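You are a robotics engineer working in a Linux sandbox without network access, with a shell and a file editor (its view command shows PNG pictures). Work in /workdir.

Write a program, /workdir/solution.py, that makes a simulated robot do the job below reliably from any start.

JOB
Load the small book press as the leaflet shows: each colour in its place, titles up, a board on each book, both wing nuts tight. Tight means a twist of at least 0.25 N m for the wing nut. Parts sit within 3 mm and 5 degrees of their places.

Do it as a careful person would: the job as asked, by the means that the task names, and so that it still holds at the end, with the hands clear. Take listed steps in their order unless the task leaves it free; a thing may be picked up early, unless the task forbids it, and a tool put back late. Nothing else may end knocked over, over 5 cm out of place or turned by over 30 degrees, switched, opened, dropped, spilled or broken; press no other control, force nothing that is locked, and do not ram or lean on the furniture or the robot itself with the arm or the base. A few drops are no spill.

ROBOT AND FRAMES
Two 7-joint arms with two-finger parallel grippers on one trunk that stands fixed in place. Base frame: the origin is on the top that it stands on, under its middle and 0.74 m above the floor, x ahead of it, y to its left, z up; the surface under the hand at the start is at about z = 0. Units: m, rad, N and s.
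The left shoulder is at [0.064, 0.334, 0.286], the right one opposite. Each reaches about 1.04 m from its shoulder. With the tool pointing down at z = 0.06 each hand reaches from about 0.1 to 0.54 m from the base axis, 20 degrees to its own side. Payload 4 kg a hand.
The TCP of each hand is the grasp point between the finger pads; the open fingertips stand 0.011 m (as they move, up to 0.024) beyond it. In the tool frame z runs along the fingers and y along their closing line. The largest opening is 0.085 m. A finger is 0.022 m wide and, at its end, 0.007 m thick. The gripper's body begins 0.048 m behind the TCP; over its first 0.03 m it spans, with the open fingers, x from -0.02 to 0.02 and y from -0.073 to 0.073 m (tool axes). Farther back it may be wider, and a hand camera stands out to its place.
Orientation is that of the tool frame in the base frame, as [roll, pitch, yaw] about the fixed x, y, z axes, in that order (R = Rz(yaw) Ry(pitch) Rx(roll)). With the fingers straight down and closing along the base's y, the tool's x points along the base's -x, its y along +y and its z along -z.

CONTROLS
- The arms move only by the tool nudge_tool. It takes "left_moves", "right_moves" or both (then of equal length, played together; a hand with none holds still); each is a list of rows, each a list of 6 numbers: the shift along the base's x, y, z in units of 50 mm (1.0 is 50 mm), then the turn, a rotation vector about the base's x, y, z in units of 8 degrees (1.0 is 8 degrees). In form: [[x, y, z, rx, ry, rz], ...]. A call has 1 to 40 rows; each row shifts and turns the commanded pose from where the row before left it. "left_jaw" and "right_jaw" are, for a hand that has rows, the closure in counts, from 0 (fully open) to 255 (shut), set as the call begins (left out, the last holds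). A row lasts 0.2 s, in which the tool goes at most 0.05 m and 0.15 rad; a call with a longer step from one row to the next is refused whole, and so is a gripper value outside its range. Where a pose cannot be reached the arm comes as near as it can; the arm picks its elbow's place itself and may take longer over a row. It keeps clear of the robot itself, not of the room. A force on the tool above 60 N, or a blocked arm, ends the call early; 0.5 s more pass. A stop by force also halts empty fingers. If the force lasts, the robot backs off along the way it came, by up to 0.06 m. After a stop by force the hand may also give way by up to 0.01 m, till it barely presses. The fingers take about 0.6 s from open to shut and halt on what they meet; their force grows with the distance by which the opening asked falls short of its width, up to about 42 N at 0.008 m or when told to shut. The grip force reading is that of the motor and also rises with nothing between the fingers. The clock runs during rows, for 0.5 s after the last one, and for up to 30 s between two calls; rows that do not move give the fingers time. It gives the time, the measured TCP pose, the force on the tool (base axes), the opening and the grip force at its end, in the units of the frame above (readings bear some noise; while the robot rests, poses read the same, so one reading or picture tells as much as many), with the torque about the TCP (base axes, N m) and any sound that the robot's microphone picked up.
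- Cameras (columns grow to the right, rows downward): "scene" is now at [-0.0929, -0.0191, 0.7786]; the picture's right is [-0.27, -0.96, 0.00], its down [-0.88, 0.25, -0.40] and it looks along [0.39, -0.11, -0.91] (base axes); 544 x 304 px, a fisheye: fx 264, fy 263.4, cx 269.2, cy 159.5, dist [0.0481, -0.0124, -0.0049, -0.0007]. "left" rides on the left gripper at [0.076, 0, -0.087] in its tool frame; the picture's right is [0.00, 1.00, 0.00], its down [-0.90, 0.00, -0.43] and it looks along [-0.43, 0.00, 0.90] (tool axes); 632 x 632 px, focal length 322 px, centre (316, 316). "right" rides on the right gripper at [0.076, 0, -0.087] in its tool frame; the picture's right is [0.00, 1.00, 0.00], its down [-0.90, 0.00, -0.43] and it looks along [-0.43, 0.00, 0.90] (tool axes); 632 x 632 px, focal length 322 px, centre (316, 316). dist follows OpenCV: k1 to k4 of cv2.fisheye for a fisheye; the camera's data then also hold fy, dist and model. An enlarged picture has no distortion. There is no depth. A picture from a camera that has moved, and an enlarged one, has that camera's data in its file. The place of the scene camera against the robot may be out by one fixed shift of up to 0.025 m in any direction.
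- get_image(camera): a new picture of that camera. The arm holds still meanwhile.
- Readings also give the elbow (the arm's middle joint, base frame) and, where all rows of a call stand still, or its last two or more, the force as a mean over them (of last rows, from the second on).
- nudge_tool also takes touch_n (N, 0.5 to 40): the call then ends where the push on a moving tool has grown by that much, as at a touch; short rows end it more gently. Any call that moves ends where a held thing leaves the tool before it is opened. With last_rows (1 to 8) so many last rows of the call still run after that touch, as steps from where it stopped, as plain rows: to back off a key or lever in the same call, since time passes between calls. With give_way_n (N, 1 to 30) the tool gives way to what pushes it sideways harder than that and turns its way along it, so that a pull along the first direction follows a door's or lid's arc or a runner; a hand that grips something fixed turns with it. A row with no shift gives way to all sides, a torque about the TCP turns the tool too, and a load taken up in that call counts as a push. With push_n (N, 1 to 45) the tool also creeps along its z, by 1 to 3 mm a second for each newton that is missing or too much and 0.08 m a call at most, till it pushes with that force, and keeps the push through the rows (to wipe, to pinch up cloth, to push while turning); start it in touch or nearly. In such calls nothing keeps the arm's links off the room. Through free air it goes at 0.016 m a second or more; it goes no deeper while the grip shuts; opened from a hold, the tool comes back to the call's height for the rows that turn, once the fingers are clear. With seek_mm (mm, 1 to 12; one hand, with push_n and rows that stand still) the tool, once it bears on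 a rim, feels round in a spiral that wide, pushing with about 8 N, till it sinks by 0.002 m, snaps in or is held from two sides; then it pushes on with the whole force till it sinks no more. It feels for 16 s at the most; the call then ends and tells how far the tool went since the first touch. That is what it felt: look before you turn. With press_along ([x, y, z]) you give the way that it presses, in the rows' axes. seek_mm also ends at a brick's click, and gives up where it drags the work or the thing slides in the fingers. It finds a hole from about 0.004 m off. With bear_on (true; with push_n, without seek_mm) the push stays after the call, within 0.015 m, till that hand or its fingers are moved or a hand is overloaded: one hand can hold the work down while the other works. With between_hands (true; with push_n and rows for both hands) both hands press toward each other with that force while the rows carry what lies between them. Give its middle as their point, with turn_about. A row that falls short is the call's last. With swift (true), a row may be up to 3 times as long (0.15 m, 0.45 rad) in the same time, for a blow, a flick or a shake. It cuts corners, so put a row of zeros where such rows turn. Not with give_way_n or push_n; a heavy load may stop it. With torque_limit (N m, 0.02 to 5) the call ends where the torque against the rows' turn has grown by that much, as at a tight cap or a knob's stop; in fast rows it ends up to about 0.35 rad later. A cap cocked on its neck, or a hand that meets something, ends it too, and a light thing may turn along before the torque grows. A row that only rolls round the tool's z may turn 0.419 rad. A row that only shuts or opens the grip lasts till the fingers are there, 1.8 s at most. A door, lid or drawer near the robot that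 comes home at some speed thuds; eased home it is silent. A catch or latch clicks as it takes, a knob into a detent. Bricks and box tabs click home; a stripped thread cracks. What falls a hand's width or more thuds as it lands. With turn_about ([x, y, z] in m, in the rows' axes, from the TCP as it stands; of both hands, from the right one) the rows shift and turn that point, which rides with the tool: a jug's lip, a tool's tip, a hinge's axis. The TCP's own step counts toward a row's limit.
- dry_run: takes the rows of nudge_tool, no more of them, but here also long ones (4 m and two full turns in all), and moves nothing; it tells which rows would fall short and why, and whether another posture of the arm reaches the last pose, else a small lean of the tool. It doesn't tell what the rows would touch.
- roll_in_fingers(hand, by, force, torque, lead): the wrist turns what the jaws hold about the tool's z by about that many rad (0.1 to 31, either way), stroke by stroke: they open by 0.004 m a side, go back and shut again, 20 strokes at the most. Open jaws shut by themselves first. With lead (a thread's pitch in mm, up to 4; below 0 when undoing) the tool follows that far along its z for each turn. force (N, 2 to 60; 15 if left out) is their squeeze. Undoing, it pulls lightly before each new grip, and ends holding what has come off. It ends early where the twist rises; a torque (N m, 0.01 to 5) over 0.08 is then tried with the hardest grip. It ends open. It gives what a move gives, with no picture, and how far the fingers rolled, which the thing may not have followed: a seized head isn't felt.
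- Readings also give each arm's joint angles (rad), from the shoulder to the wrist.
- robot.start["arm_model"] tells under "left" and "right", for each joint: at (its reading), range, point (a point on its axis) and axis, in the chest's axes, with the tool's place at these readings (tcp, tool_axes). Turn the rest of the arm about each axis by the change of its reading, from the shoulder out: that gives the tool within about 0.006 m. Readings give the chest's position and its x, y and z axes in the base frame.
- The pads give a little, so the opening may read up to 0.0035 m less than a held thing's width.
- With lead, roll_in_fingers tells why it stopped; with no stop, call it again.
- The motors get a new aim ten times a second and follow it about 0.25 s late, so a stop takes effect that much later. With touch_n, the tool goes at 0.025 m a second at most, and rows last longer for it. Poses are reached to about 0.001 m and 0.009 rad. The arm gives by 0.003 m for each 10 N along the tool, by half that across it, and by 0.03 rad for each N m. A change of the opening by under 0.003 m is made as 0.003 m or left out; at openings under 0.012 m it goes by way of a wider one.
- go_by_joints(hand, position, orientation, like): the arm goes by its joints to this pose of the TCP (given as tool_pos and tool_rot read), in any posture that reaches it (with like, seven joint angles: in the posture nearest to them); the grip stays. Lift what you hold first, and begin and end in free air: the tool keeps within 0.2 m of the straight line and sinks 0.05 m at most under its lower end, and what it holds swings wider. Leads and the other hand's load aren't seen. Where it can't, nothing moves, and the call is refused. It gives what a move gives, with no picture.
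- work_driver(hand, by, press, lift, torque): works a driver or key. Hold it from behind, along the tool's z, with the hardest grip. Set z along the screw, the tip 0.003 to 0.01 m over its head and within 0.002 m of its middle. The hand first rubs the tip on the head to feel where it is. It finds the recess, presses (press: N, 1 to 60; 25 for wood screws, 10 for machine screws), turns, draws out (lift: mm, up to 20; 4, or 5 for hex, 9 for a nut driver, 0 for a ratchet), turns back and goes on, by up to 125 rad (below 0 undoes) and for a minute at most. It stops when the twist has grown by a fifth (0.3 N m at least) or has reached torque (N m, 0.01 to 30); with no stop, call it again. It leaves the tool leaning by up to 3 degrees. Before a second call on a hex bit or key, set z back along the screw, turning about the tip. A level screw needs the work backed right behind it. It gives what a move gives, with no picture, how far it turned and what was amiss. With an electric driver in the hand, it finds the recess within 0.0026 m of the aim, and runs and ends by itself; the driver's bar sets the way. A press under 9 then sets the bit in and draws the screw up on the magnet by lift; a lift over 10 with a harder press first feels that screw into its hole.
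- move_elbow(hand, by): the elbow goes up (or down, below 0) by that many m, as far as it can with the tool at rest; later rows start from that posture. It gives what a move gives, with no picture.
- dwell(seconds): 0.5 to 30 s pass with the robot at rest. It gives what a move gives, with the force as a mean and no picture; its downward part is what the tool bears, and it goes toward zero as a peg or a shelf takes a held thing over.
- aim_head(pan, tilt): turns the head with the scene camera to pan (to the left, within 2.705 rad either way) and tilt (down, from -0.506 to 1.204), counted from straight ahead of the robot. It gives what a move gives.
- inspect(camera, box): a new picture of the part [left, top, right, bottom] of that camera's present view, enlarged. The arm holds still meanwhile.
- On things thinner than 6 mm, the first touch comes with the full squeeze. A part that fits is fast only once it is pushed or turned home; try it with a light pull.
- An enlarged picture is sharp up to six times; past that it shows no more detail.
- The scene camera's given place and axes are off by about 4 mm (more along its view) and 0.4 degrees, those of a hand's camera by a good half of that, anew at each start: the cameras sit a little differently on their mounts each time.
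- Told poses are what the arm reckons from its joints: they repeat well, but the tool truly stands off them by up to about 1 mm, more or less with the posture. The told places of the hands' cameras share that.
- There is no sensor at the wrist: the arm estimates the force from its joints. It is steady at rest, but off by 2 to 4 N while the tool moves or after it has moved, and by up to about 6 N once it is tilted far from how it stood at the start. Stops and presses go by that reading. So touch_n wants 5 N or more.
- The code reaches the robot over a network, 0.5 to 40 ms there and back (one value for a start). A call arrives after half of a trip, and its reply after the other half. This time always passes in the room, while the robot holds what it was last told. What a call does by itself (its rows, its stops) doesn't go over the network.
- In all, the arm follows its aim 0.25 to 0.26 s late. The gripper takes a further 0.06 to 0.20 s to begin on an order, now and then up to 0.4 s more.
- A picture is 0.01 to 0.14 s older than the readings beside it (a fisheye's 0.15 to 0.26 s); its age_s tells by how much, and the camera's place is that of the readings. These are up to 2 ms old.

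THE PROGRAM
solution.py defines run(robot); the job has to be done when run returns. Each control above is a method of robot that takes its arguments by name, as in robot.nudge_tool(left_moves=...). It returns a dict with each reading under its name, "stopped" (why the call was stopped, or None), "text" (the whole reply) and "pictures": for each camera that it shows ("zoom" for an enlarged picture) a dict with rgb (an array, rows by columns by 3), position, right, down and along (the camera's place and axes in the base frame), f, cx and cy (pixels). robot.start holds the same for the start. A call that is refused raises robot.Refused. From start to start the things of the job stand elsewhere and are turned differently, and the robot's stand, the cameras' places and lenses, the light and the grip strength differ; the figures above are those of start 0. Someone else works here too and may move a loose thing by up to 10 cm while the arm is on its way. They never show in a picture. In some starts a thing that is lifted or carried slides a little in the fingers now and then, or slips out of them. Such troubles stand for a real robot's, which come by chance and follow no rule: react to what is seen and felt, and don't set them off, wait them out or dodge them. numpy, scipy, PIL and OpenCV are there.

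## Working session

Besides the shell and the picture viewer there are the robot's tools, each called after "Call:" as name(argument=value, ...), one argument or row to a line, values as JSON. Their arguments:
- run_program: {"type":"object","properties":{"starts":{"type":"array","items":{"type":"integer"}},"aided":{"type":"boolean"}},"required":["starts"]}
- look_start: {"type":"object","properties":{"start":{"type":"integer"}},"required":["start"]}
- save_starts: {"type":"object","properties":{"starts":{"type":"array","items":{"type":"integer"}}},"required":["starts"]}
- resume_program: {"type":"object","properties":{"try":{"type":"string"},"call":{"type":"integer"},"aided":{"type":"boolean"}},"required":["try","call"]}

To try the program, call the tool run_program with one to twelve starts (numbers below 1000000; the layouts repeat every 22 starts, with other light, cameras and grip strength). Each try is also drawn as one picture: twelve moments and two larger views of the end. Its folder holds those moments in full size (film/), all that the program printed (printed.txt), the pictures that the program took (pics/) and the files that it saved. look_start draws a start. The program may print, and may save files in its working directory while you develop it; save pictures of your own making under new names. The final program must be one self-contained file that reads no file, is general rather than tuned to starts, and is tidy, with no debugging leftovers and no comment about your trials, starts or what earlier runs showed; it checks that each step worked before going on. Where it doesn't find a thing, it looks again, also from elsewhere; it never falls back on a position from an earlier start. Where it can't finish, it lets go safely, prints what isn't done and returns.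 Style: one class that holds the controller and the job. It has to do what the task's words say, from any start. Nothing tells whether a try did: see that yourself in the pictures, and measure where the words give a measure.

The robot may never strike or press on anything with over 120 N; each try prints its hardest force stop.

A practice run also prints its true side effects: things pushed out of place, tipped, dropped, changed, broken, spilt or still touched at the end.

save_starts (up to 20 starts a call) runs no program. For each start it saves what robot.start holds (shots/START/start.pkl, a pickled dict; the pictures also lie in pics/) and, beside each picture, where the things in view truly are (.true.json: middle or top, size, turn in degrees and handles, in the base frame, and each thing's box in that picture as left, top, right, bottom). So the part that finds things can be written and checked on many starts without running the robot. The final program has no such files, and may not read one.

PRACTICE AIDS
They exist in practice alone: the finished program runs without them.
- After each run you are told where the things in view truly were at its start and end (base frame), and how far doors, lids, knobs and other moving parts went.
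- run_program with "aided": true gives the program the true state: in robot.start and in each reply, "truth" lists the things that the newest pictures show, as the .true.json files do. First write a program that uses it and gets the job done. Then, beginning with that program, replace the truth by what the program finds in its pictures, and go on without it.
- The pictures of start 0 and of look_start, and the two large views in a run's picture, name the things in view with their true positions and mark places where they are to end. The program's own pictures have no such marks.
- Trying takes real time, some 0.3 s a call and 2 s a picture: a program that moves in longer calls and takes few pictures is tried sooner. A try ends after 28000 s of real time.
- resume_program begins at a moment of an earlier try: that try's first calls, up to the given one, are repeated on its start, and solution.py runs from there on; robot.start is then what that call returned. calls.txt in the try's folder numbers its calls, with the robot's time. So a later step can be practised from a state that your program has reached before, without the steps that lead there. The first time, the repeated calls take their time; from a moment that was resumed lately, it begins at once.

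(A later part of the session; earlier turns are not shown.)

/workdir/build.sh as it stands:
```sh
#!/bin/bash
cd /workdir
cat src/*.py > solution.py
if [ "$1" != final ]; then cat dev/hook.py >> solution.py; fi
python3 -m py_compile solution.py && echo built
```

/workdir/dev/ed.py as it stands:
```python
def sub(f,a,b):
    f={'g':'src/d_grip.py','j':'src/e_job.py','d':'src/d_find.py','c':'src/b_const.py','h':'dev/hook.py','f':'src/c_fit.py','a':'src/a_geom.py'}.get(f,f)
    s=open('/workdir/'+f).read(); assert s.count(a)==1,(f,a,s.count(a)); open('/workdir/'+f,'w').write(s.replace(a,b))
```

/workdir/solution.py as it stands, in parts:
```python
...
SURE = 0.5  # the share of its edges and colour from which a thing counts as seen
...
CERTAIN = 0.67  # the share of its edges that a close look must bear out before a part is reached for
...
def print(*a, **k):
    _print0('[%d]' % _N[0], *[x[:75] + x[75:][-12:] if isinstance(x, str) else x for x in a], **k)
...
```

```bash
cd /workdir && cat src/a_geom.py src/b_const.py src/c_fit.py
```

```text
"""Loads the small book press: books, boards, beam, collars and wing nuts."""
import heapq
from collections import Counter
from contextlib import suppress
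from functools import lru_cache
from itertools import product
from types import SimpleNamespace

import cv2
import numpy as np
from scipy.spatial.transform import Rotation

MM = 0.001
DEG = np.pi / 180


def frame(x=0.0, y=0.0, z=0.0, yaw=0.0):
    """A level pose as a 4 x 4 matrix."""
    c, s = np.cos(yaw), np.sin(yaw)
    return np.array([[c, -s, 0, x], [s, c, 0, y], [0, 0, 1, z], [0, 0, 0, 1.0]])


def screw(shift, turn):
    """The pose made of a shift and a rotation vector."""
    pose = frame(*shift)
    pose[:3, :3] = Rotation.from_rotvec(turn).as_matrix()
    return pose


def rotvec(pose):
    return Rotation.from_matrix(pose[:3, :3]).as_rotvec()


def angle_of(pose):
    return np.linalg.norm(rotvec(pose))


def carry(pose, points):
    """Points of a pose's own frame, in the frame that the pose is given in."""
    return np.asarray(points, float) @ pose[:3, :3].T + pose[:3, 3]


def yaw_of(pose):
    return np.arctan2(pose[1, 0], pose[0, 0])


def wrap(angle, period=2 * np.pi):
    return (angle + period / 2) % period - period / 2


def raised(pose, dz):
    return frame(z=dz) @ pose


def level(pose):
    return frame(*pose[:3, 3], yaw_of(pose))


def tilt_of(pose):
    return np.arccos(np.clip(pose[2, 2], -1, 1))


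def apart(a, b):
    """How far two poses lie from each other, seen from above."""
    return np.linalg.norm(a[:2, 3] - b[:2, 3])


inv = np.linalg.inv
DOWN = np.diag([1.0, -1.0, -1.0, 1.0])

# ---------------------------------------------------------------- the press and its parts
# A part's frame has its origin under its middle. The press's x runs from post to post and its
# y points to the fence; a book's y points to the head of its title.

BASE = np.array([240, 110, 22]) * MM
FENCE = np.array([150, 8, 30]) * MM
FENCE_Y = 43 * MM
PATCH = np.array([56.2, 76.2]) * MM
STACK_X = 42 * MM
POST_X, POST_TOP, POST_RADIUS, TIP_RADIUS = 102 * MM, 132 * MM, 4 * MM, 3 * MM
THREAD_PITCH, NUT_SEAT = 1.25 * MM, 118 * MM
HUB_RADIUS, HUB_HEIGHT = 10.4 * MM, 12 * MM
WING = np.array([[10.3, 4.3], [17.9, 7.1], [23.4, 17.1], [19.8, 24.6], [12.2, 23.2], [7.1, 12.0]]) * MM
WING_HALF = 2.2 * MM  # half of a wing's thickness
SIZE = {"book": np.array([52, 72, 14]) * MM, "board": np.array([56, 74, 9]) * MM,
        "beam": np.array([236, 34, 18]) * MM, "collar": np.array([24, 24, 9]) * MM,
        "nut": np.array([47, 20.8, 24.6]) * MM}

# The leaflet's layers from the bottom up, left and right as seen with the fence at the back.
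LAYERS = [("red", "blue"), ("board", "board"), ("green", "yellow"), ("board", "board"),
          ("purple", "black"), ("board", "board")]
BOOKS = ("red", "blue", "green", "yellow", "purple", "black")
SLABS = ("book", "board")

# Colours as log(red / green) and log(blue / green), and how far glare or shade may scale them.
TINTS = {"red": (1.2, 0.0, 0.4, 1.4), "blue": (-0.62, 0.66, 0.4, 1.6),
         "green": (-0.95, -0.58, 0.4, 1.4), "yellow": (0.2, -1.25, 0.45, 1.6),
         "purple": (0.52, 0.88, 0.35, 1.4), "black": (-0.03, 0.12, 0.0, 1.6),
         "board": (0.14, -0.27, 0.55, 1.7), "beam": (0.46, -0.28, 0.45, 1.6),
         "collar": (0.04, -0.05, 0.0, 2.0), "nut": (0.27, -1.0, 0.5, 1.8),
         "base": (-0.36, -0.18, 0.3, 1.6), "fence": (0.31, -0.5, 0.5, 1.8)}
PAPER_TINT = np.array([0.04, -0.1])

# The turns (roll, pitch and yaw, in degrees) after which a part fits its place as before.
ALIKE = {"book": [(0, 0, 0)], "nut": [(0, 0, yaw) for yaw in range(0, 360, 30)],
         "collar": list(product((0, 180), [0], range(0, 360, 30))),
         "board": list(product((0, 180), [0], (0, 180))), "beam": list(product((0, 180), [0], (0, 180)))}

# The rolls and pitches at which a part that has fallen is looked for.
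SLAB_RESTS = [(0, 0), (25, 0), (55, 0), (90, 0), (0, 25), (0, 55), (0, 90)]
RESTS = {"book": SLAB_RESTS, "board": SLAB_RESTS, "beam": [(0, 0), (30, 0), (90, 0)],
         "collar": [(0, 0), (30, 0), (90, 0)],
         "nut": [(0, 0), (30, 0), (0, 30), (90, -14), (90, 0), (90, 14), (125, 0)]}

TRAY_FLOOR = 3 * MM  # about where the loose parts lie
PRINTED = 0.09  # the contrast from which fine strokes count as print
SURE = 0.5  # the share of its edges and colour from which a thing counts as seen
FULL = 0.94  # the share of its edges from which no other pose can fit a thing better
CERTAIN = 0.67  # the share of its edges that a close look must bear out before a part is reached for

TWIST_AIM = 0.75  # N m at which turning a nut ends
TWIST_TIGHT = 0.45  # N m that it must then hold: the 0.25 asked for, and a margin for the reading's error

# ---------------------------------------------------------------- the robot

HANDS = {"left": 1, "right": -1}
SHOULDER = np.array([0.062, 0.333, 0.286])
WRIST_BACK = 0.3095  # from the TCP to the wrist's bend
WRIST_RANGE = (0.252, 0.722)  # from the shoulder to the wrist's bend
OPEN = 85 * MM
PAST_WINGS = 58 * MM  # an opening at which the fingers turn clear of a nut
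CARRY_HEIGHT = 0.19  # of the TCP: what it holds then clears the posts
LOOK_HEIGHT = 0.07  # above a grip, for a close look
TIP_RISE = {"book": 2.5 * MM, "board": 1.8 * MM, "beam": 4 * MM, "collar": 1.5 * MM, "nut": 2.5 * MM}
NO_WAY = 10  # the cost from which a grip is of no use


# ---------------------------------------------------------------- fitting a model to pictures
# A model is an array with a row for each point on an edge: place (3), direction (3), kind and
# the number of its stroke. Outlines run anticlockwise, so that the inside is on their left.

STEP, LIGHT, DARK, LINE = range(4)  # any change; inside lighter; inside darker; a thin line


def stroke(a, b, kind=STEP, pitch=1.5 * MM):
    a, b = np.asarray(a, float), np.asarray(b, float)
    length = np.linalg.norm(b - a)
    n = max(3, int(length / pitch))
    points = a + np.linspace(0.06, 0.94, n)[:, None] * (b - a)
    return np.c_[points, np.tile((b - a) / length, (n, 1)), np.full(n, kind)]


def corners(half_x, half_y, z, x=0.0, y=0.0):
    return np.array([[x - half_x, y - half_y, z], [x + half_x, y - half_y, z],
                     [x + half_x, y + half_y, z], [x - half_x, y + half_y, z]])


def outline(points, kind=STEP, pitch=1.5 * MM):
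    return [stroke(a, b, kind, pitch) for a, b in zip(points, np.roll(points, -1, 0))]


def arc(radius, z, kind=STEP, x=0.0, start=0.0, span=2 * np.pi, n=48):
    a = start + (np.arange(n) + 0.5) * span / n
    return np.c_[x + radius * np.cos(a), radius * np.sin(a), np.full(n, z),
                 -np.sin(a), np.cos(a), np.zeros(n), np.full(n, kind)]


def join(strokes):
    return np.vstack([np.c_[s, np.full(len(s), k)] for k, s in enumerate(strokes)])


def pixels(view, points):
    """Where points of the camera's frame lie in the picture."""
    return view.centre + view.f * points[..., :2] / np.maximum(points[..., 2:], 1e-3)


def sample(image, uv):
    uv = uv.astype(np.float32)
    return cv2.remap(image, uv[..., 0], uv[..., 1], cv2.INTER_LINEAR, borderMode=cv2.BORDER_REPLICATE)


def in_sight(view, uv, margin=2):
    size = np.array(view.image.shape[1::-1])
    inside = np.all((uv >= margin) & (uv < size - 1 - margin), -1)
    at = np.clip(np.rint(uv).astype(int), 0, size - 1)
    return inside & view.clear[at[..., 1], at[..., 0]]


def find_edges(view, pose, model, reach):
    """Looks across each of the model's edges, as far as reach, for its like in the picture."""
    to_camera = inv(view.camera) @ pose
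    rows = model(inv(to_camera)[:3, 3])
    points = carry(to_camera, rows[:, :3])
    uv = pixels(view, points)
    along = pixels(view, points + 1e-4 * rows[:, 3:6] @ to_camera[:3, :3].T) - uv
    along /= np.linalg.norm(along, axis=1, keepdims=True) + 1e-12
    seen = in_sight(view, uv)
    rows, uv, along, depth = rows[seen], uv[seen], along[seen], points[seen, 2]
    if len(rows) < 8:
        return None
    across = np.c_[-along[:, 1], along[:, 0]]
    scale = view.f / np.median(depth)
    span = max(2.5, reach * scale)
    step = max(0.5, span / 16)
    blur = float(np.round(max(0.8, step), 1))
    if blur not in view.blurred:
        view.blurred[blur] = cv2.GaussianBlur(view.image, (0, 0), blur)
    lag = max(1, int(round(1.0 / step)))
    wide = max(lag, int(round(max(1.5, 0.6 * MM * scale) / step)))
    n = int(np.ceil(span / step))
    offsets = np.arange(-n - wide, n + wide + 1) * step
    line = uv[:, None] + offsets[None, :, None] * across[:, None]
    side = max(1.0, min(0.4 * MM * scale, 2.0)) * along[:, None]
    profile = sum(sample(view.blurred[blur], line + k * side) for k in (-1, 0, 1)) / 3

    def shifted(k):
        return profile[:, wide + k:wide + k + 2 * n + 1]

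    light = shifted(0).mean((1, 2))[:, None] + 20
    change = (shifted(-lag) - shifted(lag)) / light[..., None]
    ridge = np.sqrt(np.maximum(((shifted(0) - shifted(-wide)) * (shifted(0) - shifted(wide))).mean(-1), 0)) / light
    kind = rows[:, 6:7]
    response = np.select([kind == STEP, kind == LIGHT, kind == DARK],
                         [np.sqrt((change ** 2).mean(-1)), change.mean(-1), -change.mean(-1)], ridge - 0.01)
    response = np.maximum(response, 0)
    pooled = response.copy()
    for number in np.unique(rows[:, 7]):
        own = rows[:, 7] == number
        pooled[own] = cv2.blur(np.sqrt(response[own]), (1, 5), borderType=cv2.BORDER_REPLICATE) ** 2
    peaks = (pooled[:, 1:-1] >= pooled[:, :-2]) & (pooled[:, 1:-1] > pooled[:, 2:])
    near = np.exp(-1.5 * (np.arange(1 - n, n) / n) ** 2)
    best = np.argmax(np.sqrt(pooled[:, 1:-1]) * peaks * near, 1) + 1
    each = np.arange(len(rows))
    left, top, right = (pooled[each, best + k] for k in (-1, 0, 1))
    fine = np.clip(0.5 * (left - right) / np.minimum(left - 2 * top + right, -1e-9), -0.5, 0.5)
    found = peaks.any(1) & (top > 0.018)
    return SimpleNamespace(points=rows[:, :3], stroke=rows[:, 7], across=across, scale=scale,
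                           weight=found * np.minimum(1, top / 0.06),
                           at=uv + ((best - n + fine) * step)[:, None] * across)


def misses(view, pose, edges):
    """How far (m) the model's edges lie from those found, and how that changes with the model's
    pose and with the camera's, each moved in its own frame."""
    to_camera = inv(view.camera) @ pose
    points = carry(to_camera, edges.points)
    miss = np.sum((pixels(view, points) - edges.at) * edges.across, 1) / edges.scale
    slope = np.c_[edges.across, -np.sum(edges.across * points[:, :2], 1) / points[:, 2]]
    slope *= view.f / points[:, 2:] / edges.scale
    own = slope @ to_camera[:3, :3]
    return miss, np.c_[own, np.cross(edges.points, own)], -np.c_[slope, np.cross(points, slope)]


def fit(views, pose, model, freedom, reach=4 * MM, mount_freedom=None):
    """Moves a model onto its edges in the pictures. Freedom is how far the pose may be wrong, in
    its own frame. With mount_freedom the camera's place on the hand is put right as well."""
    first, mend = pose, np.eye(4)
    told = [view.camera for view in views]
    spread = np.r_[freedom, np.full(6, 1e-9) if mount_freedom is None else mount_freedom]
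    grain = max(0.12 * MM, 0.45 * np.linalg.norm(told[0][:3, 3] - pose[:3, 3]) / views[0].f)
    reaches = [r for r in reach * 0.6 ** np.arange(8) if r > 0.7 * MM] + [0.7 * MM] * 2
    for reach in reaches:
        found = [(view, edges) for view in views if (edges := find_edges(view, pose, model, reach))]
        if not found:
            return SimpleNamespace(pose=pose, mend=mend, support=0.0, strength=0.0)
        weight = np.concatenate([edges.weight for _, edges in found])
        for soft in np.maximum(grain, reach * np.array([0.5, 0.3, 0.2, 0.15])):
            miss, by_pose, by_mount = (np.concatenate(x) for x in zip(*(misses(v, pose, e) for v, e in found)))
            trust = weight / (1 + (miss / soft) ** 2) ** 2 / (5 * soft) ** 2
            slope = np.c_[by_pose, by_mount]
            gone = np.concatenate([np.r_[d[:3, 3], rotvec(d)] for d in (inv(first) @ pose, mend)])
            stiffness = slope.T @ (slope * trust[:, None]) + np.diag(spread ** -2.0)
            change = -np.linalg.solve(stiffness, slope.T @ (trust * miss) + gone / spread ** 2)
            pose, mend = pose @ screw(change[:3], change[3:6]), mend @ screw(change[6:9], change[9:])
            for view, camera in zip(views, told):
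                view.camera = camera @ mend
    met = weight * (np.abs(miss) < 2.5 * grain)
    return SimpleNamespace(pose=pose, mend=mend, support=np.mean(met > 0), strength=np.mean(met))
```

```bash
cd /workdir && cat src/d_find.py
```

```text
# ---------------------------------------------------------------- the parts' shapes

def kind_of(name):
    return "book" if name in BOOKS else name


def size_of(name):
    return SIZE[kind_of(name)]


def box_of(pose, size):
    """The corners of a box that stands on a pose."""
    return carry(pose, np.vstack([corners(*size[:2] / 2, z) for z in (0, size[2])]))


def cloud(pose, size, pitch=4 * MM):
    """Points that fill a box which stands on a pose."""
    steps = [np.linspace(0, side, int(side / pitch) + 2) for side in size]
    return carry(pose, np.stack(np.meshgrid(*steps), -1).reshape(-1, 3) - [*size[:2] / 2, 0])


def gaps(pose, size, points):
    """How far points lie outside a box that stands on a pose; below 0 inside it."""
    return (np.abs(carry(inv(pose), points) - [0, 0, size[2] / 2]) - size / 2).max(1)


def middle_of(name, pose):
    return carry(pose, [0, 0, size_of(name)[2] / 2])


def floor_of(name, pose):
    """The height of a part's lowest point."""
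    size = size_of(name)
    if name == "collar":
        points = np.vstack([arc(size[0] / 2, z)[:, :3] for z in (0, size[2])])
    elif name == "nut":
        points = np.vstack([arc(HUB_RADIUS + 1 * MM, z)[:, :3] for z in (0, HUB_HEIGHT)] + wing_rims(2 * WING_HALF))
    else:
        points = box_of(np.eye(4), size)
    return carry(pose, points)[:, 2].min()


def turned(name, roll, pitch=0, yaw=0):
    """A turn of a part about its middle, given in degrees."""
    middle, turn = frame(z=size_of(name)[2] / 2), np.eye(4)
    turn[:3, :3] = Rotation.from_euler("xyz", [roll, pitch, yaw], degrees=True).as_matrix()
    return middle @ turn @ inv(middle)


def resting(name, roll, pitch):
    """A part's pose when it rests so turned on z = 0, with its middle over the origin."""
    pose = turned(name, roll, pitch)
    return raised(pose, -floor_of(name, pose))


def overlap(a, b):
    """Whether two parts that were seen would fill the same space."""
    size = size_of(a.name)
    core = cloud(a.pose @ frame(z=0.3 * size[2]), size * [0.7, 0.7, 0.4], 6 * MM)
    return gaps(b.pose, size_of(b.name), core).min() < 0


def places():
    """The parts in the order of loading, each with its place in the press's frame."""
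    z = BASE[2]
    for layer in LAYERS:
        yield from ((name, frame(side * STACK_X, 0, z)) for name, side in zip(layer, (-1, 1)))
        z += size_of(layer[0])[2]
    yield "beam", frame(z=z)
    z += SIZE["beam"][2]
    for name in ("collar", "nut"):
        yield from ((name, frame(side * POST_X, 0, z)) for side in (-1, 1))
        z += SIZE[name][2]


# ---------------------------------------------------------------- their edges, as an eye sees them

def slab_model(kind):
    size = SIZE[kind]
    half, middle = size / 2 - 0.12 * MM, np.array([0, 0, size[2] / 2])

    def model(eye):
        toward = eye - middle

        def shows(axis, sign):
            return (sign * toward[axis] - half[axis]) * np.delete(size, axis).min() > 0.5 * MM * np.linalg.norm(toward)

        strokes = []
        for (along, a, b), sign_a, sign_b in product(((0, 1, 2), (1, 0, 2), (2, 0, 1)), (-1, 1), (-1, 1)):
            if (shows(a, sign_a) or shows(b, sign_b)) and (along < 2 or abs(toward[2]) < np.hypot(*toward[:2])):
                ends = np.zeros((2, 3))
                ends[:, along], ends[:, a], ends[:, b] = (-1, 1), sign_a, sign_b
                strokes.append(stroke(*(middle + ends * half), pitch=3 * MM if kind == "beam" else 1.5 * MM))
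        if kind == "beam":
            strokes += [arc(4.85 * MM, size[2] * (toward[2] > 0), DARK, x) for x in (-POST_X, POST_X)]
        return join(strokes)
    return model


def cover_model(eye):
    """A book's front cover with its printed border."""
    z = SIZE["book"][2]
    return join(outline(corners(20.15 * MM, 30.65 * MM, z, x=1.45 * MM), LINE, 1 * MM)
                + outline(corners(25.85 * MM, 35.8 * MM, z - 0.2 * MM), STEP, 2.5 * MM))


def flanks(radius, low, high, eye, x=0.0):
    toward = np.arctan2(eye[1], eye[0] - x)
    aside = radius * np.array([-np.sin(toward), np.cos(toward), 0])
    return [stroke([x, 0, low] + k * aside, [x, 0, high] + k * aside, pitch=2 * MM) for k in (-1, 1)]


def drum_strokes(radius, bore, height, eye):
    near, far = (height, 0) if eye[2] > height / 2 else (0, height)
    toward = np.arctan2(eye[1], eye[0])
    strokes = [arc(radius, near), arc(bore, near, n=32), arc(radius, far, start=toward - 1, span=2, n=18)]
    return strokes + flanks(radius, 0, height, eye) * int(abs(eye[2]) < np.hypot(*eye[:2]))


def collar_model(eye):
    return join(drum_strokes(SIZE["collar"][0] / 2, 4.5 * MM, SIZE["collar"][2], eye))


def wing_rims(half=WING_HALF):
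    return [np.c_[side * WING[:, 0], np.full(len(WING), face * half), WING[:, 1]]
            for side in (-1, 1) for face in (-1, 1)]


def nut_model(eye):
    hub = join(drum_strokes(HUB_RADIUS, 4.3 * MM, HUB_HEIGHT, eye))
    hub = hub[(np.abs(hub[:, 1]) > 3.5 * MM) | (np.abs(hub[:, 0]) < 7 * MM) | (hub[:, 2] < 3 * MM)]
    wings = join([stroke(a, b, pitch=1.2 * MM) for rim in wing_rims() for a, b in zip(rim, rim[1:])
                  if a[1] * (eye[1] - a[1]) > 0 or np.cross(b - a, [0, a[0], 0]) @ (eye - a) > 0])
    wings[:, 7] += hub[:, 7].max() + 1
    boxes = [([x - 5 * MM, -2 * MM, 10 * MM], [x + 5 * MM, 2 * MM, 22 * MM]) for x in (-16 * MM, 16 * MM)]
    return unhidden(np.vstack([hub, wings]), eye, boxes)


def post_strokes(eye, x, low):
    """A post's two flanks from the height low up, and its tip."""
    toward = np.arctan2(eye[1], eye[0] - x)
    strokes = [arc(TIP_RADIUS, POST_TOP, x=x, n=24),
               arc(POST_RADIUS, POST_TOP - 2 * MM, x=x, start=toward + 1.3, span=2 * np.pi - 2.6, n=20)]
    if np.hypot(eye[1], eye[0] - x) > 3 * POST_RADIUS:
        strokes += flanks(POST_RADIUS - 0.1 * MM, low, POST_TOP - 3 * MM, eye, x)
    return strokes


def rounded_strokes(size, eye, rounding, y=0.0, z=0.0):
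    """The silhouette of a box with rounded edges: for each side its top edge, or its foot if that shows."""
    half = size[:2] / 2 - 0.4 * rounding
    top = outline(corners(*half, z + size[2] - 0.4 * rounding, y=y), pitch=2.5 * MM)
    foot = outline(corners(*half, z + 0.4 * rounding, y=y), pitch=2.5 * MM)
    facing = np.array([y - eye[1], eye[0], eye[1] - y, -eye[0]]) - half[[1, 0, 1, 0]]
    shown = facing * size[2] / max(eye[2] - z, 0.01) > 0.5 * MM
    return [low if shows else high for high, low, shows in zip(top, foot, shown)]


def patch_strokes(x):
    return outline(corners(*PATCH / 2, BASE[2] + 0.2 * MM, x=x), LIGHT)


def fence_box():
    return ([-FENCE[0] / 2, FENCE_Y - FENCE[1] / 2, BASE[2]],
            [FENCE[0] / 2, FENCE_Y + FENCE[1] / 2, BASE[2] + FENCE[2]])


def patches_model(eye):
    return unhidden(join(patch_strokes(-STACK_X) + patch_strokes(STACK_X)), eye, [fence_box()])


def press_model(loaded):
    """The press's edges that show beside the parts loaded into it."""
    boxes = [(box.min(0), box.max(0)) for box in (box_of(place, size_of(name)) for name, place in loaded)]

    def model(eye):
        strokes = rounded_strokes(BASE, eye, 1.5 * MM) + rounded_strokes(FENCE, eye, 0.8 * MM, FENCE_Y, BASE[2])
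        for side in (-1, 1):
            strokes += post_strokes(eye, side * POST_X, BASE[2] + 10 * MM)
            if not any(low[0] < side * STACK_X < high[0] for low, high in boxes):
                strokes += patch_strokes(side * STACK_X)
        return unhidden(join(strokes), eye, boxes + [fence_box()])
    return model


def unhidden(rows, eye, boxes):
    """The rows of a model that none of the boxes hides from the eye."""
    ray = eye - rows[:, :3]
    ray[np.abs(ray) < 1e-9] = 1e-9
    keep = np.ones(len(rows), bool)
    for low, high in boxes:
        a, b = (np.add(low, 0.5 * MM) - rows[:, :3]) / ray, (np.add(high, -0.5 * MM) - rows[:, :3]) / ray
        keep &= np.maximum(np.minimum(a, b).max(1), 0) >= np.maximum(a, b).min(1)
    return rows[keep]


MODELS = {"book": slab_model("book"), "board": slab_model("board"), "beam": slab_model("beam"),
          "collar": collar_model, "nut": nut_model}


# ---------------------------------------------------------------- searching a picture

def grid(xs, ys, z):
    return np.array([[x, y, z] for x in xs for y in ys])


def colour_points(name):
    """Points of a part at which its colour shows."""
    x, y, z = size_of(name)
    if name == "collar":
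        return arc(8.5 * MM, z / 2, n=8)[:, :3]
    if name == "nut":
        return np.vstack([arc(7.5 * MM, 8 * MM, n=6)[:, :3], grid(np.array([-20, -17, -14, 14, 17, 20]) * MM, [0], 18 * MM)])
    return grid(np.linspace(-0.3, 0.3, 4) * x, np.linspace(-0.32, 0.32, 5) * y, z / 2)


def part_stencil(name, rest=(0, 0)):
    """What a search for a part looks for: its edges and colours, the poses to try, and how finely."""
    step, grain = {"beam": (3, 2), "collar": (15, 1), "nut": (12, 1.2)}.get(name, (6, 2))
    span = 360 if any(rest) else 1 if name == "collar" else 180
    return SimpleNamespace(model=MODELS[kind_of(name)], colours={name: colour_points(name)}, size=size_of(name),
                           poses=[frame(yaw=yaw * DEG) @ resting(name, *rest) for yaw in range(0, span, step)],
                           grain=grain * MM, flat=not any(rest))


def press_stencil(empty):
    top = BASE[2] + FENCE[2]
    edges = outline(corners(*BASE[:2] / 2, BASE[2]), pitch=20 * MM)
    edges += outline(corners(*FENCE[:2] / 2, top, y=FENCE_Y), pitch=15 * MM)[::2]
    edges += [edge[::8] for x in (-STACK_X, STACK_X) for edge in patch_strokes(x) if empty]
    colours = {"base": grid(np.array([-110, -85, 85, 110]) * MM, np.array([-45, -25, 25]) * MM, BASE[2]),
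               "fence": grid(np.linspace(-60, 60, 7) * MM, [FENCE_Y], top)}
    return SimpleNamespace(model=lambda eye: np.vstack(edges), colours=colours, size=BASE,
                           poses=[frame(yaw=yaw * DEG) for yaw in range(0, 360, 3)], grain=2.5 * MM, flat=True)


def tint(view, rgb):
    tone = np.log(rgb + 6.0)
    return np.stack([tone[..., 0] - tone[..., 1], tone[..., 2] - tone[..., 1]], -1) - view.cast


def likeness(tints, name):
    """From 0 to 1, how well tints match a named colour."""
    a, b, least, most = TINTS[name]
    own = np.array([a, b], np.float32)
    nearest = np.clip(tints @ own / (own @ own), least, most)[..., None] * own
    spread = 0.1 + 0.12 * np.linalg.norm(nearest, axis=-1)
    return 1 / (1 + (np.linalg.norm(tints - nearest, axis=-1) / spread) ** 4)


def colours_at(view, pose, points):
    """The picture's colours at points of a pose's frame, and which of them are in sight."""
    points = carry(inv(view.camera) @ pose, points)
    uv = pixels(view, points)
    return sample(view.image, uv.reshape(-1, uv.shape[-2], 2)).reshape(points.shape), in_sight(view, uv)


def search(view, stencil, floor, middle, half, most):
    """Likely poses of a thing that rests at the height floor within half of middle, with their scores."""
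    grain = stencil.grain
    pad = int(np.linalg.norm(stencil.size) / 2 / grain) + 4
    nx, ny = (2 * (np.asarray(half) / grain).astype(int) + 1) * np.ones(2, int)
    xs, ys = (middle[k] + (np.arange(n + 2 * pad) - pad - n // 2) * grain for k, n in enumerate((nx, ny)))
    eye = (view.camera[:3, 3] - [*middle[:2], floor]) * ([0, 0, 1] if stencil.flat else 1)
    soft = SimpleNamespace(**{**vars(view), "image": cv2.GaussianBlur(view.image, (0, 0), max(0.4 * grain * view.f / eye[2], 0.3))})
    sheet = np.dstack([*np.meshgrid(xs, ys), np.zeros((len(ys), len(xs)))])

    @lru_cache(None)
    def plan(layer):
        return colours_at(soft, frame(z=floor + layer * grain), sheet)

    @lru_cache(None)
    def contrasts(layer):
        rgb, seen = plan(layer)
        tone = cv2.GaussianBlur(np.log(rgb + 15.0), (0, 0), 0.8)
        gx, gy = (cv2.Sobel(tone, cv2.CV_32F, *d, scale=1 / 8) for d in ((1, 0), (0, 1)))
        xx, xy, yy = (gx * gx).mean(-1), (gx * gy).mean(-1), (gy * gy).mean(-1)
        power = [np.sqrt(np.abs(yy * np.cos(a) ** 2 - xy * np.sin(2 * a) + xx * np.sin(a) ** 2))
                 for a in np.arange(8, dtype=np.float32) * np.pi / 8]
        seen = cv2.erode(seen.astype(np.uint8), np.ones((5, 5), np.uint8)) > 0
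        return [np.where(seen, np.maximum(power[k] - 0.7 * power[k - 4], 0) / (power[k] + 0.03), 0.15) for k in range(8)]

    @lru_cache(None)
    def matches(layer, colour):
        rgb, seen = plan(layer)
        return np.where(seen, likeness(tint(view, rgb), colour), 0.3)

    def mean_of(chart, points):
        total = np.zeros((ny, nx), np.float32)
        for k, (i, j, layer) in enumerate(np.rint(points / grain).astype(int) + [pad, pad, 0]):
            total += chart(k, layer)[j:j + ny, i:i + nx]
        return total / len(points)

    best, best_pose = np.zeros((ny, nx), np.float32), np.zeros((ny, nx), int)
    for number, pose in enumerate(stencil.poses):
        rows = stencil.model(carry(inv(pose), eye))
        rows = rows[::len(rows) // 100 + 1]
        along = rows[:, 3:6] @ pose[:3, :3].T
        along = along - along[:, 2:] * eye / eye[2]
        bins = np.rint(np.arctan2(along[:, 1], along[:, 0]) * 8 / np.pi).astype(int) % 8
        score = mean_of(lambda k, layer: contrasts(layer)[bins[k]], carry(pose, rows[:, :3]))
        for colour, points in stencil.colours.items():
            score *= 0.15 + 0.85 * mean_of(lambda k, layer: matches(layer, colour), carry(pose, points))
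        best_pose[score > best] = number
        best = np.maximum(best, score)
    found = []
    while len(found) < most and best.max() > 0.12:
        j, i = np.unravel_index(np.argmax(best), best.shape)
        found.append((float(best[j, i]), frame(xs[i + pad], ys[j + pad], floor) @ stencil.poses[best_pose[j, i]]))
        cv2.circle(best, (int(i), int(j)), int(min(stencil.size[:2]) * 0.7 / grain), 0, -1)
    return found


# ---------------------------------------------------------------- measuring a part

def facing(view, pose):
    """The cosine of the angle at which a camera sees a part's upper face."""
    eye = carry(inv(pose), view.camera[:3, 3])
    return eye[2] / np.linalg.norm(eye)


def lettering(views, pose):
    """How much fine print shows where a book's title belongs; NaN if no picture shows that band."""
    xs, ys = np.r_[-14:14:0.4] * MM, np.r_[6:20:0.4] * MM
    amounts = [np.nan]
    for view in views:
        rgb, seen = colours_at(view, pose, grid(xs, ys, SIZE["book"][2]).reshape(len(xs), len(ys), 3))
        if seen.all(1).mean() > 0.5 and facing(view, pose) > 0.3:
            tone = (40 * np.log(cv2.GaussianBlur(rgb, (0, 0), 0.7) + 20)).astype(np.uint8)
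            strokes = cv2.absdiff(tone, cv2.medianBlur(tone, 11)).max(-1) / 40
            amounts.append(np.median(strokes[seen.all(1), 5:-5].max(1)))
    return np.fmax.reduce(amounts)


def right_way_round(views, pose):
    """A book's pose, turned so that its title is where the pictures show it, and whether they do.
    The back cover is plain; what has print at both ends of a face is no book."""
    poses = [pose @ turned("book", roll, 0, yaw) for roll in (0, 180) for yaw in (0, 180)]
    amounts = np.array([lettering(views, each) for each in poses])
    best = int(np.argmax(np.nan_to_num(amounts)))
    if amounts[best] > PRINTED:
        if amounts[best ^ 1] > max(PRINTED, amounts[best] / 2.5):
            return None, False
        return poses[best], True
    return poses[2 * int(amounts[:2].max() <= PRINTED)], False


def colour_match(view, name, pose):
    """From 0 to 1, how well a part in this pose has its own colour, and a slab another one around it."""
    rgb, seen = colours_at(view, pose, colour_points(name))
    if seen.sum() < 3:
        return 0.0
    typical = np.median(rgb[seen], 0)
    own = float(likeness(tint(view, typical), name))
    if kind_of(name) not in SLABS:
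        return own
    if own < 0.8 * max(likeness(tint(view, typical), other) for other in BOOKS + ("board",)):
        return 0.0
    around = box_of(inv(view.camera) @ pose @ frame(z=-3 * MM), size_of(name) + 6 * MM)
    rim = cv2.convexHull(pixels(view, around).astype(np.float32))[:, 0]
    rgb = sample(view.image, np.linspace(rim, np.roll(rim, -1, 0), 12))
    return own * min(1, 2 * np.mean(np.abs(np.log((rgb + 10) / (typical + 10))).max(-1) > 0.15))


def overshoot(view, pose):
    """The share of a board's rim that has another colour than the rest, so that it is no part of it."""
    half, middle = SIZE["board"] / 2, middle_of("board", np.eye(4))
    edges = MODELS["board"](carry(inv(pose), view.camera[:3, 3]))[:, :3] - middle
    rgb, seen = colours_at(view, pose, np.vstack([np.clip(edges, inset - half, half - inset) + middle for inset in (1 * MM, 2 * MM)]))
    tints = tint(view, rgb[seen])
    return np.mean(np.clip(np.linalg.norm(tints - np.median(tints, 0), axis=1) / 0.1 - 1, 0, 1)) if seen.any() else 1.0


def best_fit(views, name, starts, freedom, reach):
    """Fits a part from one start after another, since an edge beside the right one can catch a fit.
    The first start is the likeliest, so its fit stands unless another one is clearly better."""
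    fits = []
    for start in starts:
        found = fit(views, start, cover_model if name in BOOKS else MODELS[name], freedom, reach)
        if name == "board":
            found.strength -= 1.5 * np.mean([overshoot(view, found.pose) for view in views])
        fits.append(found)
        if found.strength > FULL:
            break
    return max(fits, key=lambda each: each.strength + 0.07 * (each is fits[0]))


def shifts_of(pose):
    """A pose, and those that lie a few millimetres beside it."""
    return [pose @ frame(x * MM, y * MM) for x, y in product((0, 4.5, -4.5), (0, 3, -3, 6, -6, 9, -9))]


def slips_of(held, width):
    """A held part's pose in the tool's frame, and those that it may have slid or swung to, the nearest first."""
    pivot = frame(z=fingertip(width) - 3 * MM)
    steps = sorted(product((0, -1, 1), (0, 1), range(-7, 8)), key=np.linalg.norm)
    return [pivot @ screw([3 * MM * x, 0, 3 * MM * z], [0, 0.04 * swing, 0]) @ inv(pivot) @ held for x, z, swing in steps]


def measure(views, name, pose, freedom, reach=4 * MM):
    """A part's pose from its edges, starting from a near one, with how sure it is from 0 to 1."""
    freedom = np.array(freedom) * [1, 1, 1, 1, 1, 1e-4 if name == "collar" else 1]
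    part = fit(views, pose, MODELS[kind_of(name)], freedom, reach)
    if name in BOOKS:
        pose, titled = right_way_round(views, part.pose)
        if pose is None:
            part.support = 0.0
        elif titled and min(facing(view, pose) for view in views) > 0.35:
            part = best_fit(views, name, shifts_of(pose), freedom, 2 * MM)
        else:
            part.pose = pose
    part.name = name
    part.merit = part.support * max(colour_match(view, name, part.pose) for view in views)
    return part


def nut_on_post(view, seat):
    """The pose of a nut on the post of a seat, if there is one. Its height follows from where the
    post's tip shows in its bore."""
    guesses = [pose @ frame(yaw=yaw * DEG) for rise in (0, 4 * MM) for yaw in (-10, 0, 10)
               for _, pose in search(view, part_stencil("nut"), seat[2, 3] + rise, seat[:2, 3], 6 * MM, 1)]
    nuts = [measure([view], "nut", pose, [0.002, 0.002, 0.003, 0.002, 0.002, 0.2], 2 * MM) for pose in guesses]
    nut = max(nuts, key=lambda nut: nut.merit, default=None)
    if nut is None or nut.merit < 0.8 * SURE:
        return None
    hub, top = carry(nut.pose, [0, 0, HUB_HEIGHT]), seat[2, 3] + POST_TOP - NUT_SEAT
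    ray = (view.camera[:3, 3] - hub) / (view.camera[2, 3] - hub[2])
    tips = [fit([view], frame(*(hub + ray * rise)[:2], top), lambda eye: join([arc(TIP_RADIUS, 0)]),
                [0.001, 0.001] + [1e-6] * 4, 0.7 * MM) for rise in np.arange(-4, 4.1, 0.5) * MM]
    tip = max(tips, key=lambda tip: tip.support)
    if tip.support > 0.7:
        hub = hub + ray * ((tip.pose[:2, 3] - hub[:2]) @ ray[:2]) / (ray[:2] @ ray[:2])
    return frame(*hub[:2], hub[2] - HUB_HEIGHT, yaw_of(nut.pose))
```

```bash
cd /workdir && ls runs | tail -12 && cat dev/rv.py && for r in runs/041*; do echo $r; python dev/rv.py $r | tail -8; done; cat dev/hook.py; cat src/d_grip.py
```

```text
038_start51
038_start52
039_start53
039_start54
039_start55
039_start56
039_start57
039_start58
040_start55
041_start45
041_start48
041_start55
"""rv.py RUN: review results against the truth, and the press poses from all fits"""
import sys,pickle,glob,numpy as np
exec(''.join(open(f).read() for f in sorted(glob.glob('/workdir/src/*.py'))))
np.set_printoptions(suppress=True,precision=1,linewidth=200,sign=' ',floatmode='fixed')
def err(a,b):
    e=inv(a)@b; return np.r_[e[:3,3]*1e3,rotvec(e)/DEG]
for run in sorted(glob.glob('/workdir/runs/'+sys.argv[1]+'*')):
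    D=pickle.load(open(run+'/log.pkl','rb')); L={e[0]:e for e in D['log']}; print(run)
    P=[x for x in D['fits'] if x['model'].startswith('press_model')]
    ref=level(D['reviews'][0][3])
    last=0
    for n,name,nv,press,place,pose,sup in D['reviews']:
        pre=[x for x in P if last<x['n']<n and L[x['n']][1]=='get_image']; last=n
        e=err(press@place,pose)
        print(n,L[n][2]['camera'][0],name.ljust(6),nv,'err',e[[0,1,5]],'%.2f'%sup,'press top',err(ref,press)[[0,1,2,5]],'press in-hand',err(ref,pre[-1]['pose'])[[0,1,2,5]] if pre else '','part',err(ref@place,pose)[:2])
    if len(sys.argv)>2:
        for n,tag,name,T in D['truth']:
            T=T['things'] if isinstance(T,dict) else T
            p=[t for t in T if t['name']=='small book press'][0]
            out=[]
            for nm,place in list(places())[:13]:
                c=carry(ref@place,[0,0,size_of(nm)[2]/2]); t=min(T,key=lambda t:np.linalg.norm(t['centre']-c))
                d=ref[:3,:3].T@(t['centre']-c)*1e3
                out.append('%4.1f,%4.1f'%tuple(d[:2]) if np.linalg.norm(d)<7 else '    -    ')
            if n>D['reviews'][11][0]-3: print(n,tag[:8].ljust(8),'%4.1f,%4.1f'%tuple((ref[:3,:3].T@(p['centre']-ref[:3,3]))[:2]*1e3),'|'.join(out))
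runs/041_start45
runs/041_start48
runs/041_start55


# ================= development hooks (not part of the final program)
import sys as _sys, pickle as _pickle, traceback as _tb, time as _time
_LOG = []; _N = [0]; _FITS = []
class _Spy:
    def __init__(s, robot):
        s._r = robot; s.start = robot.start; s.Refused = robot.Refused
    def __getattr__(s, name):
        f = getattr(s._r, name)
        def call(**a):
            _N[0] += 1
            try:
                r = f(**a)
            except Exception as e:
                _LOG.append((_N[0], name, a, repr(e))); raise
            keep = {k: v for k, v in r.items() if k != 'pictures'}
            keep['pictures'] = {k: {**v, 'rgb': None} for k, v in (r.get('pictures') or {}).items()}
            _LOG.append((_N[0], name, a, keep))
            if name == 'go_by_joints': _NOTES.append('J%s%d' % (a['hand'][0], _N[0]))
            if r.get('stopped') and 'as much as was asked' not in str(r['stopped']) and 'left the tool' not in r['stopped']: print('  stopped: %s' % r['stopped'][8:90])
            return r
        return call
_fit0 = fit
def fit(views, pose, model, freedom, reach=4 * MM, mount_freedom=None):
    r = _fit0(views, pose, model, freedom, reach, mount_freedom)
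    if len(views) == 1:
        v = views[0]; e = find_edges(v, r.pose, model, 0.7 * MM)
        if e is not None:
            _FITS.append(dict(n=_N[0], start=pose, pose=r.pose, support=r.support, camera=v.camera, f=v.f, centre=v.centre, cast=v.cast,
                              clear=np.packbits(v.clear), uv=pixels(v, carry(inv(v.camera) @ r.pose, e.points)).astype(np.float32),
                              miss=misses(v, r.pose, e)[0].astype(np.float32), weight=e.weight.astype(np.float32), model=model.__qualname__))
    return r
_SNAP = {}
def _snap(method):
    f = getattr(PressLoader, method)
    def g(self, *a, **k):
        _SNAP[_N[0]] = _pickle.dumps({x: y for x, y in vars(self).items() if x not in ('robot', 'state', 'lens')} | {'lens': {h: {**v, 'rgb': [0] * 632} for h, v in self.lens.items()}})
        _SNAP['at', _N[0]] = method
        return f(self, *a, **k)
    setattr(PressLoader, method, g)
for _m in ('load', 'recover', 'tighten'): _snap(_m)
_HUNTS = []; _hunt0 = PressLoader.hunt
def _hunt(self, name, point):
    _HUNTS.append([_N[0], name, point, _pickle.dumps({x: y for x, y in vars(self).items() if x not in ('robot', 'state', 'lens')})])
    _hunt0(self, name, point); _HUNTS[-1].append(_N[0])
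PressLoader.hunt = _hunt
_NOTES = []
def _wrap(method, say):
    f = getattr(PressLoader, method)
    def g(self, *a, **k):
        t = _time.process_time()
        r = f(self, *a, **k)
        say(self, a, r, _time.process_time() - t)
        return r
    setattr(PressLoader, method, g)
_wrap('pull_tight', lambda s, a, r, t: _NOTES.append('T%.2f' % r))
_wrap('see_nut', lambda s, a, r, t: _NOTES.append('g%.1f@%.0f' % (1e3 * (r[2, 3] - (s.press[a[0]] @ a[1][1])[2, 3]), yaw_of(r) / DEG % 180)))
_wrap('hunt', lambda s, a, r, t: print('hunt', a[0], np.round(a[1][:2], 3), '%.0fs' % t, [(np.round(p.pose[:3, 3], 3).tolist(), round(tilt_of(p.pose) / DEG), round(float(p.support), 2)) for p in s.loose if p.name == a[0]][-1:]))
_wrap('survey', lambda s, a, r, t: print('survey %.0fs' % t, len(s.loose), 'least merit %.2f' % min([getattr(p, 'merit', 1) for p in s.loose] + [1])))
_wrap('rearrange', lambda s, a, r, t: print('rearrange', a[0].name, r))
_measure0 = measure
def measure(views, name, pose, freedom, reach=4 * MM):
    r = _measure0(views, name, pose, freedom, reach)
    if _sys._getframe(1).f_code.co_name == 'review':
        _l = _sys._getframe(1).f_locals; e = inv(_l['press'] @ _l['place']) @ r.pose
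        _REVIEWS.append((_N[0], name, len(views), _l['press'], _l['place'], r.pose, r.support))
        if np.hypot(*e[:2, 3]) > 0.0013 or r.support < 0.8 or angle_of(e) > 1.5 * DEG: _NOTES.append('%s %.1f,%.1f/%.1f/%.2f' % (name[:3], e[0, 3] * 1e3, e[1, 3] * 1e3, angle_of(e) / DEG, r.support))
    if _sys._getframe(1).f_code.co_name == 'confirm': _MERITS.append((round(float(r.support), 2), name[:3], _N[0]))
    return r
_MERITS = []; _REVIEWS = []; _TRUTH = []
def _truth(tag):
    def say(s, a, r, t):
        if 'truth' in s.robot.start:
            _TRUTH.append((_N[0], tag, s.loaded[-1][0] if s.loaded else '', s.robot.get_image(camera='scene')['truth']))
    return say
for _m in ('review', 'thread', 'press_home', 'run_down', 'pull_tight'): _wrap(_m, _truth(_m))
_print0 = print
def print(*a, **k):
    _print0('[%d]' % _N[0], *[x[:75] + x[75:][-12:] if isinstance(x, str) else x for x in a], **k)
_run0 = run
def run(robot):
    t = _time.process_time()
    try:
        _run0(_Spy(robot))
    except Exception:
        _print0(_tb.format_exc()[-1500:])
    _print0(' | '.join(_NOTES), 'least confirms', sorted(_MERITS)[:4])
    _print0('calls', _N[0], 'cpu %.0f' % (_time.process_time() - t))
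    _pickle.dump(dict(log=_LOG, snap=_SNAP, fits=_FITS, hunts=_HUNTS, reviews=_REVIEWS, truth=_TRUTH, start={k: v for k, v in robot.start.items() if k != 'pictures'},
                      lens={k: {**v, 'rgb': None} for k, v in (robot.start.get('pictures') or {}).items()}), open('log.pkl', 'wb'))


# ---------------------------------------------------------------- the hand's shape, and grips

def fingertip(width):
    """How far the fingertips stand beyond the TCP at an opening."""
    link = 57.15 * MM
    return np.sqrt(link ** 2 - (width / 2 - 5 * MM) ** 2) - 32.1 * MM


def hand_boxes(width):
    """The gripper as boxes in the tool's frame; its body and its camera come last."""
    h, t = width / 2 / MM, fingertip(width) / MM
    finger = [([-11, h, t - 39], [11, h + 7.5, t]), ([-8, h + 7, t - 39], [8, h + 13, t - 12]),
              ([-13.5, h + 1, t - 66], [13.5, h + 27, t - 38]),
              ([-19.5, h - 3, t - 75], [19.5, h + 15, t - 43]),
              ([-13.5, 20, -100], [13.5, 54 + 0.45 * h, -48])]
    boxes = finger + [([a[0], -b[1], a[2]], [b[0], -a[1], b[2]]) for a, b in finger]
    boxes += [([-19, -25, -80], [19, 25, -53]), ([-38, -45, -340], [38, 45, -78]),
              ([38, -26, -135], [104, 26, -74])]
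    return np.array(boxes) * MM


@lru_cache(None)
def hand_corners(width):
    return np.array([list(product(*box.T)) for box in hand_boxes(width)])


def hide(view, points):
    """Marks what lies behind a convex body as out of sight."""
    uv = pixels(view, carry(inv(view.camera), points))
    hidden = np.zeros(view.clear.shape, np.uint8)
    cv2.fillConvexPoly(hidden, cv2.convexHull(np.clip(uv, -2e4, 2e4).astype(np.int32)), 1)
    view.clear = view.clear & (cv2.dilate(hidden, np.ones((7, 7), np.uint8)) == 0)


def past_fence(view, press):
    """A view of the press's load, of which the fence hides some from a camera behind it."""
    if carry(inv(press), view.camera[:3, 3])[1] > FENCE_Y:
        hide(view, box_of(press @ frame(0, FENCE_Y, BASE[2]), FENCE))
    return view


def clearance(tool, width, points):
    """How near the hand comes to any of the points."""
    points = carry(inv(tool), points)
    points = points[(np.abs(points[:, 1]) < 0.09) & (np.abs(points[:, 0] - 0.03) < 0.09), None]
    boxes = hand_boxes(width)
    outside = np.maximum(np.maximum(boxes[:, 0] - points, points - boxes[:, 1]), 0)
    return np.linalg.norm(outside, axis=-1).min(initial=0.02)


def grip_at(tips, width, awkward, exact=False):
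    """A way to hold a part, given by the pose of the fingertips' ends in its frame: the tool's pose,
    the width, how awkward it is, and whether the part can be put into the press with it."""
    return SimpleNamespace(pose=tips @ frame(z=fingertip(width)) @ DOWN, width=width, awkward=awkward, exact=exact)


def side_grips(kind):
    """The grips on a part's sides, from above or from below."""
    x, y, z = SIZE[kind]
    spans = {"collar": [(yaw, x) for yaw in range(0, 180, 30)], "beam": [(0, y)], "nut": [(0, y)]}.get(kind, [(90, x), (0, y)])
    offsets = (0, -10, 10, -20, 20) if kind in SLABS else (0, -20, 20) if kind == "beam" else (0,)
    leans = (0, -8, 8, -15, 15, -22, 22, -33, 33, -45, 45, -90, 90)
    for (yaw, width), end, offset, lean, shallow, roll in product(spans, (0, 180), offsets, leans, (0, 2), (0, 180)):
        slant, steep = np.sin(lean * DEG), abs(lean) > 25
        rise = z / 2 if abs(lean) == 90 else TIP_RISE[kind] + (shallow + 11 * abs(slant)) * MM
        tips = turned(kind, roll) @ frame(yaw=(yaw + end) * DEG) @ screw([(offset - 10 * slant * steep) * MM, 0, rise], [0, lean * DEG, 0])
        awkward = abs(offset) / 40 + min(abs(lean) / 15, 1) ** 2 + abs(lean) / 90 + shallow + 2 * (width != spans[0][1])
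        yield grip_at(tips, width, awkward, lean == 0 if kind == "nut" else not steep)


def face_grips(kind):
    """The grips on the faces of a part that stands on an edge."""
    for yaw, roll in product(range(0, 360, 30 if kind == "collar" else 180 if kind == "beam" else 90), (90, -90)):
        x, y, z = SIZE[kind]
        edge = (x if yaw % 180 else y) / 2
        yield grip_at(screw([0, 0, z / 2], [0, 0, yaw * DEG]) @ screw([0, 0, 0], [roll * DEG, 0, 0]) @ frame(z=edge - 11 * MM), z, 2)


def wing_grips():
    """The grips across the tips of a nut's wings, from any side, at which the pads cover both tips well."""
    reach, height = WING[2]
    for end, skew, lean, aside, depth in product((90, 270), (0, -7, 7, -14, 14), range(0, 360, 15), (0, -4, 4), (4, 6, 7.5, 9)):
        axes = frame(z=height, yaw=(end + skew) * DEG) @ screw([0, 0, 0], [0, lean * DEG, 0])
        off_x, _, off_z = np.abs(carry(inv(axes), [reach, np.sign(skew) * WING_HALF, height])) / MM
        cover = min(11 - abs(aside) - off_x, depth - off_z - abs(skew) / 10)
        if cover > 3.9:
            yield grip_at(axes @ frame(aside * MM, 0, -depth * MM), 2 * reach, 4 + abs(skew) / 30 - cover / 3)


@lru_cache(None)
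def grips(kind):
    return [*side_grips(kind), *(wing_grips() if kind == "nut" else face_grips(kind))]


def crowding(tool, width, floor, points):
    """What a grip costs for coming near the points, or near the floor that the part rests on."""
    if carry(tool, hand_corners(width))[..., 2].min() < floor + 1 * MM:
        return NO_WAY
    points = points[points[:, 2] > floor + 4 * MM]
    gap = min(clearance(tool, opening, points) for opening in (width, width + 10 * MM))
    return 4 * max(0, 1 - gap / (6 * MM)) ** 2 + NO_WAY * (gap < 1.5 * MM)


def overhead(tool):
    """A pose, raised if it is lower than things are carried."""
    return raised(tool, max(0, CARRY_HEIGHT - tool[2, 3]))


def lean_and_yaw(tool):
    """How a tool leans about the base's x and y from pointing down, and how it is turned before that."""
    lean = np.cross([0, 0, -1], tool[:3, 2]) / np.sinc(tilt_of(tool @ DOWN) / np.pi)
    return np.r_[lean[:2], yaw_of(screw([0, 0, 0], -lean) @ tool)]


def from_shoulder(hand, tool):
    """Where the wrist's bend is from the shoulder."""
    return carry(tool, [0, 0, -WRIST_BACK]) - SHOULDER * [1, HANDS[hand], 1]


def bearing(hand, tool):
    x, y, _ = from_shoulder(hand, tool)
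    return np.arctan2(y, x)


def wrist_roll(hand, tool):
    return wrap(yaw_of(tool) - bearing(hand, tool))


def strain(hand, tool):
    """About 0 for a pose that the arm takes with ease, and over NO_WAY for one that it cannot take."""
    reach = np.linalg.norm(from_shoulder(hand, tool))
    spare = min(reach - WRIST_RANGE[0], WRIST_RANGE[1] - reach)
    roll, lean = abs(wrist_roll(hand, tool)), tilt_of(tool @ DOWN)
    if spare < 0 or roll > 2.85 or lean > 58 * DEG:
        return 2 * NO_WAY
    return max(0, 1 - spare / 0.02) ** 2 + (roll / 2.6) ** 6 + (lean / (50 * DEG)) ** 4


def pointing_down(hand, point, roll):
    """The tool's pose at a point with a given roll of the wrist, moved into the arm's reach if need be."""
    tool = frame(*point) @ DOWN
    x, y, z = from_shoulder(hand, tool)
    least, most = np.sqrt(np.maximum((WRIST_RANGE + np.array([0.02, -0.02])) ** 2 - z ** 2, 0))
    shift = np.array([x, y]) * (np.clip(np.hypot(x, y), least, most) / np.hypot(x, y) - 1)
    return frame(*shift) @ frame(*point, bearing(hand, tool) + roll) @ DOWN
```

```bash
cd /workdir && python - <<'E'
import sys
sys.path.insert(0,'dev')
from ed import sub
sub('j','''        views = []
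        for manner in''','''        views, least = [], SURE if name == "collar" else CERTAIN
        for manner in''')
sub('j','''            if part.support > CERTAIN and np.hypot(*error[:2, 3]) < tolerance''','''            if part.support > least and np.hypot(*error[:2, 3]) < tolerance''')
E
./build.sh final && python - <<'E'
import ast,collections
src=open('/workdir/solution.py').read()
t=ast.parse(src)
defs=set()
for n in ast.walk(t):
    if isinstance(n,(ast.FunctionDef,ast.ClassDef)): defs.add(n.name)
for n in t.body:
    if isinstance(n,ast.Assign):
        for x in ast.walk(n.targets[0]):
            if isinstance(x,ast.Name): defs.add(x.id)
    if isinstance(n,(ast.Import,ast.ImportFrom)):
        for a in n.names: defs.add(a.asname or a.name)
use=collections.Counter()
for n in ast.walk(t):
    if isinstance(n,ast.Name) and isinstance(n.ctx,ast.Load): use[n.id]+=1
    if isinstance(n,ast.Attribute) and isinstance(n.ctx,ast.Load): use[n.attr]+=1
print([d for d in defs if not use[d]], len(src.splitlines()), max(map(len,src.splitlines())))
E
cp solution.py old/final_0610.py
```

```text
built
['__init__'] 1669 139
```

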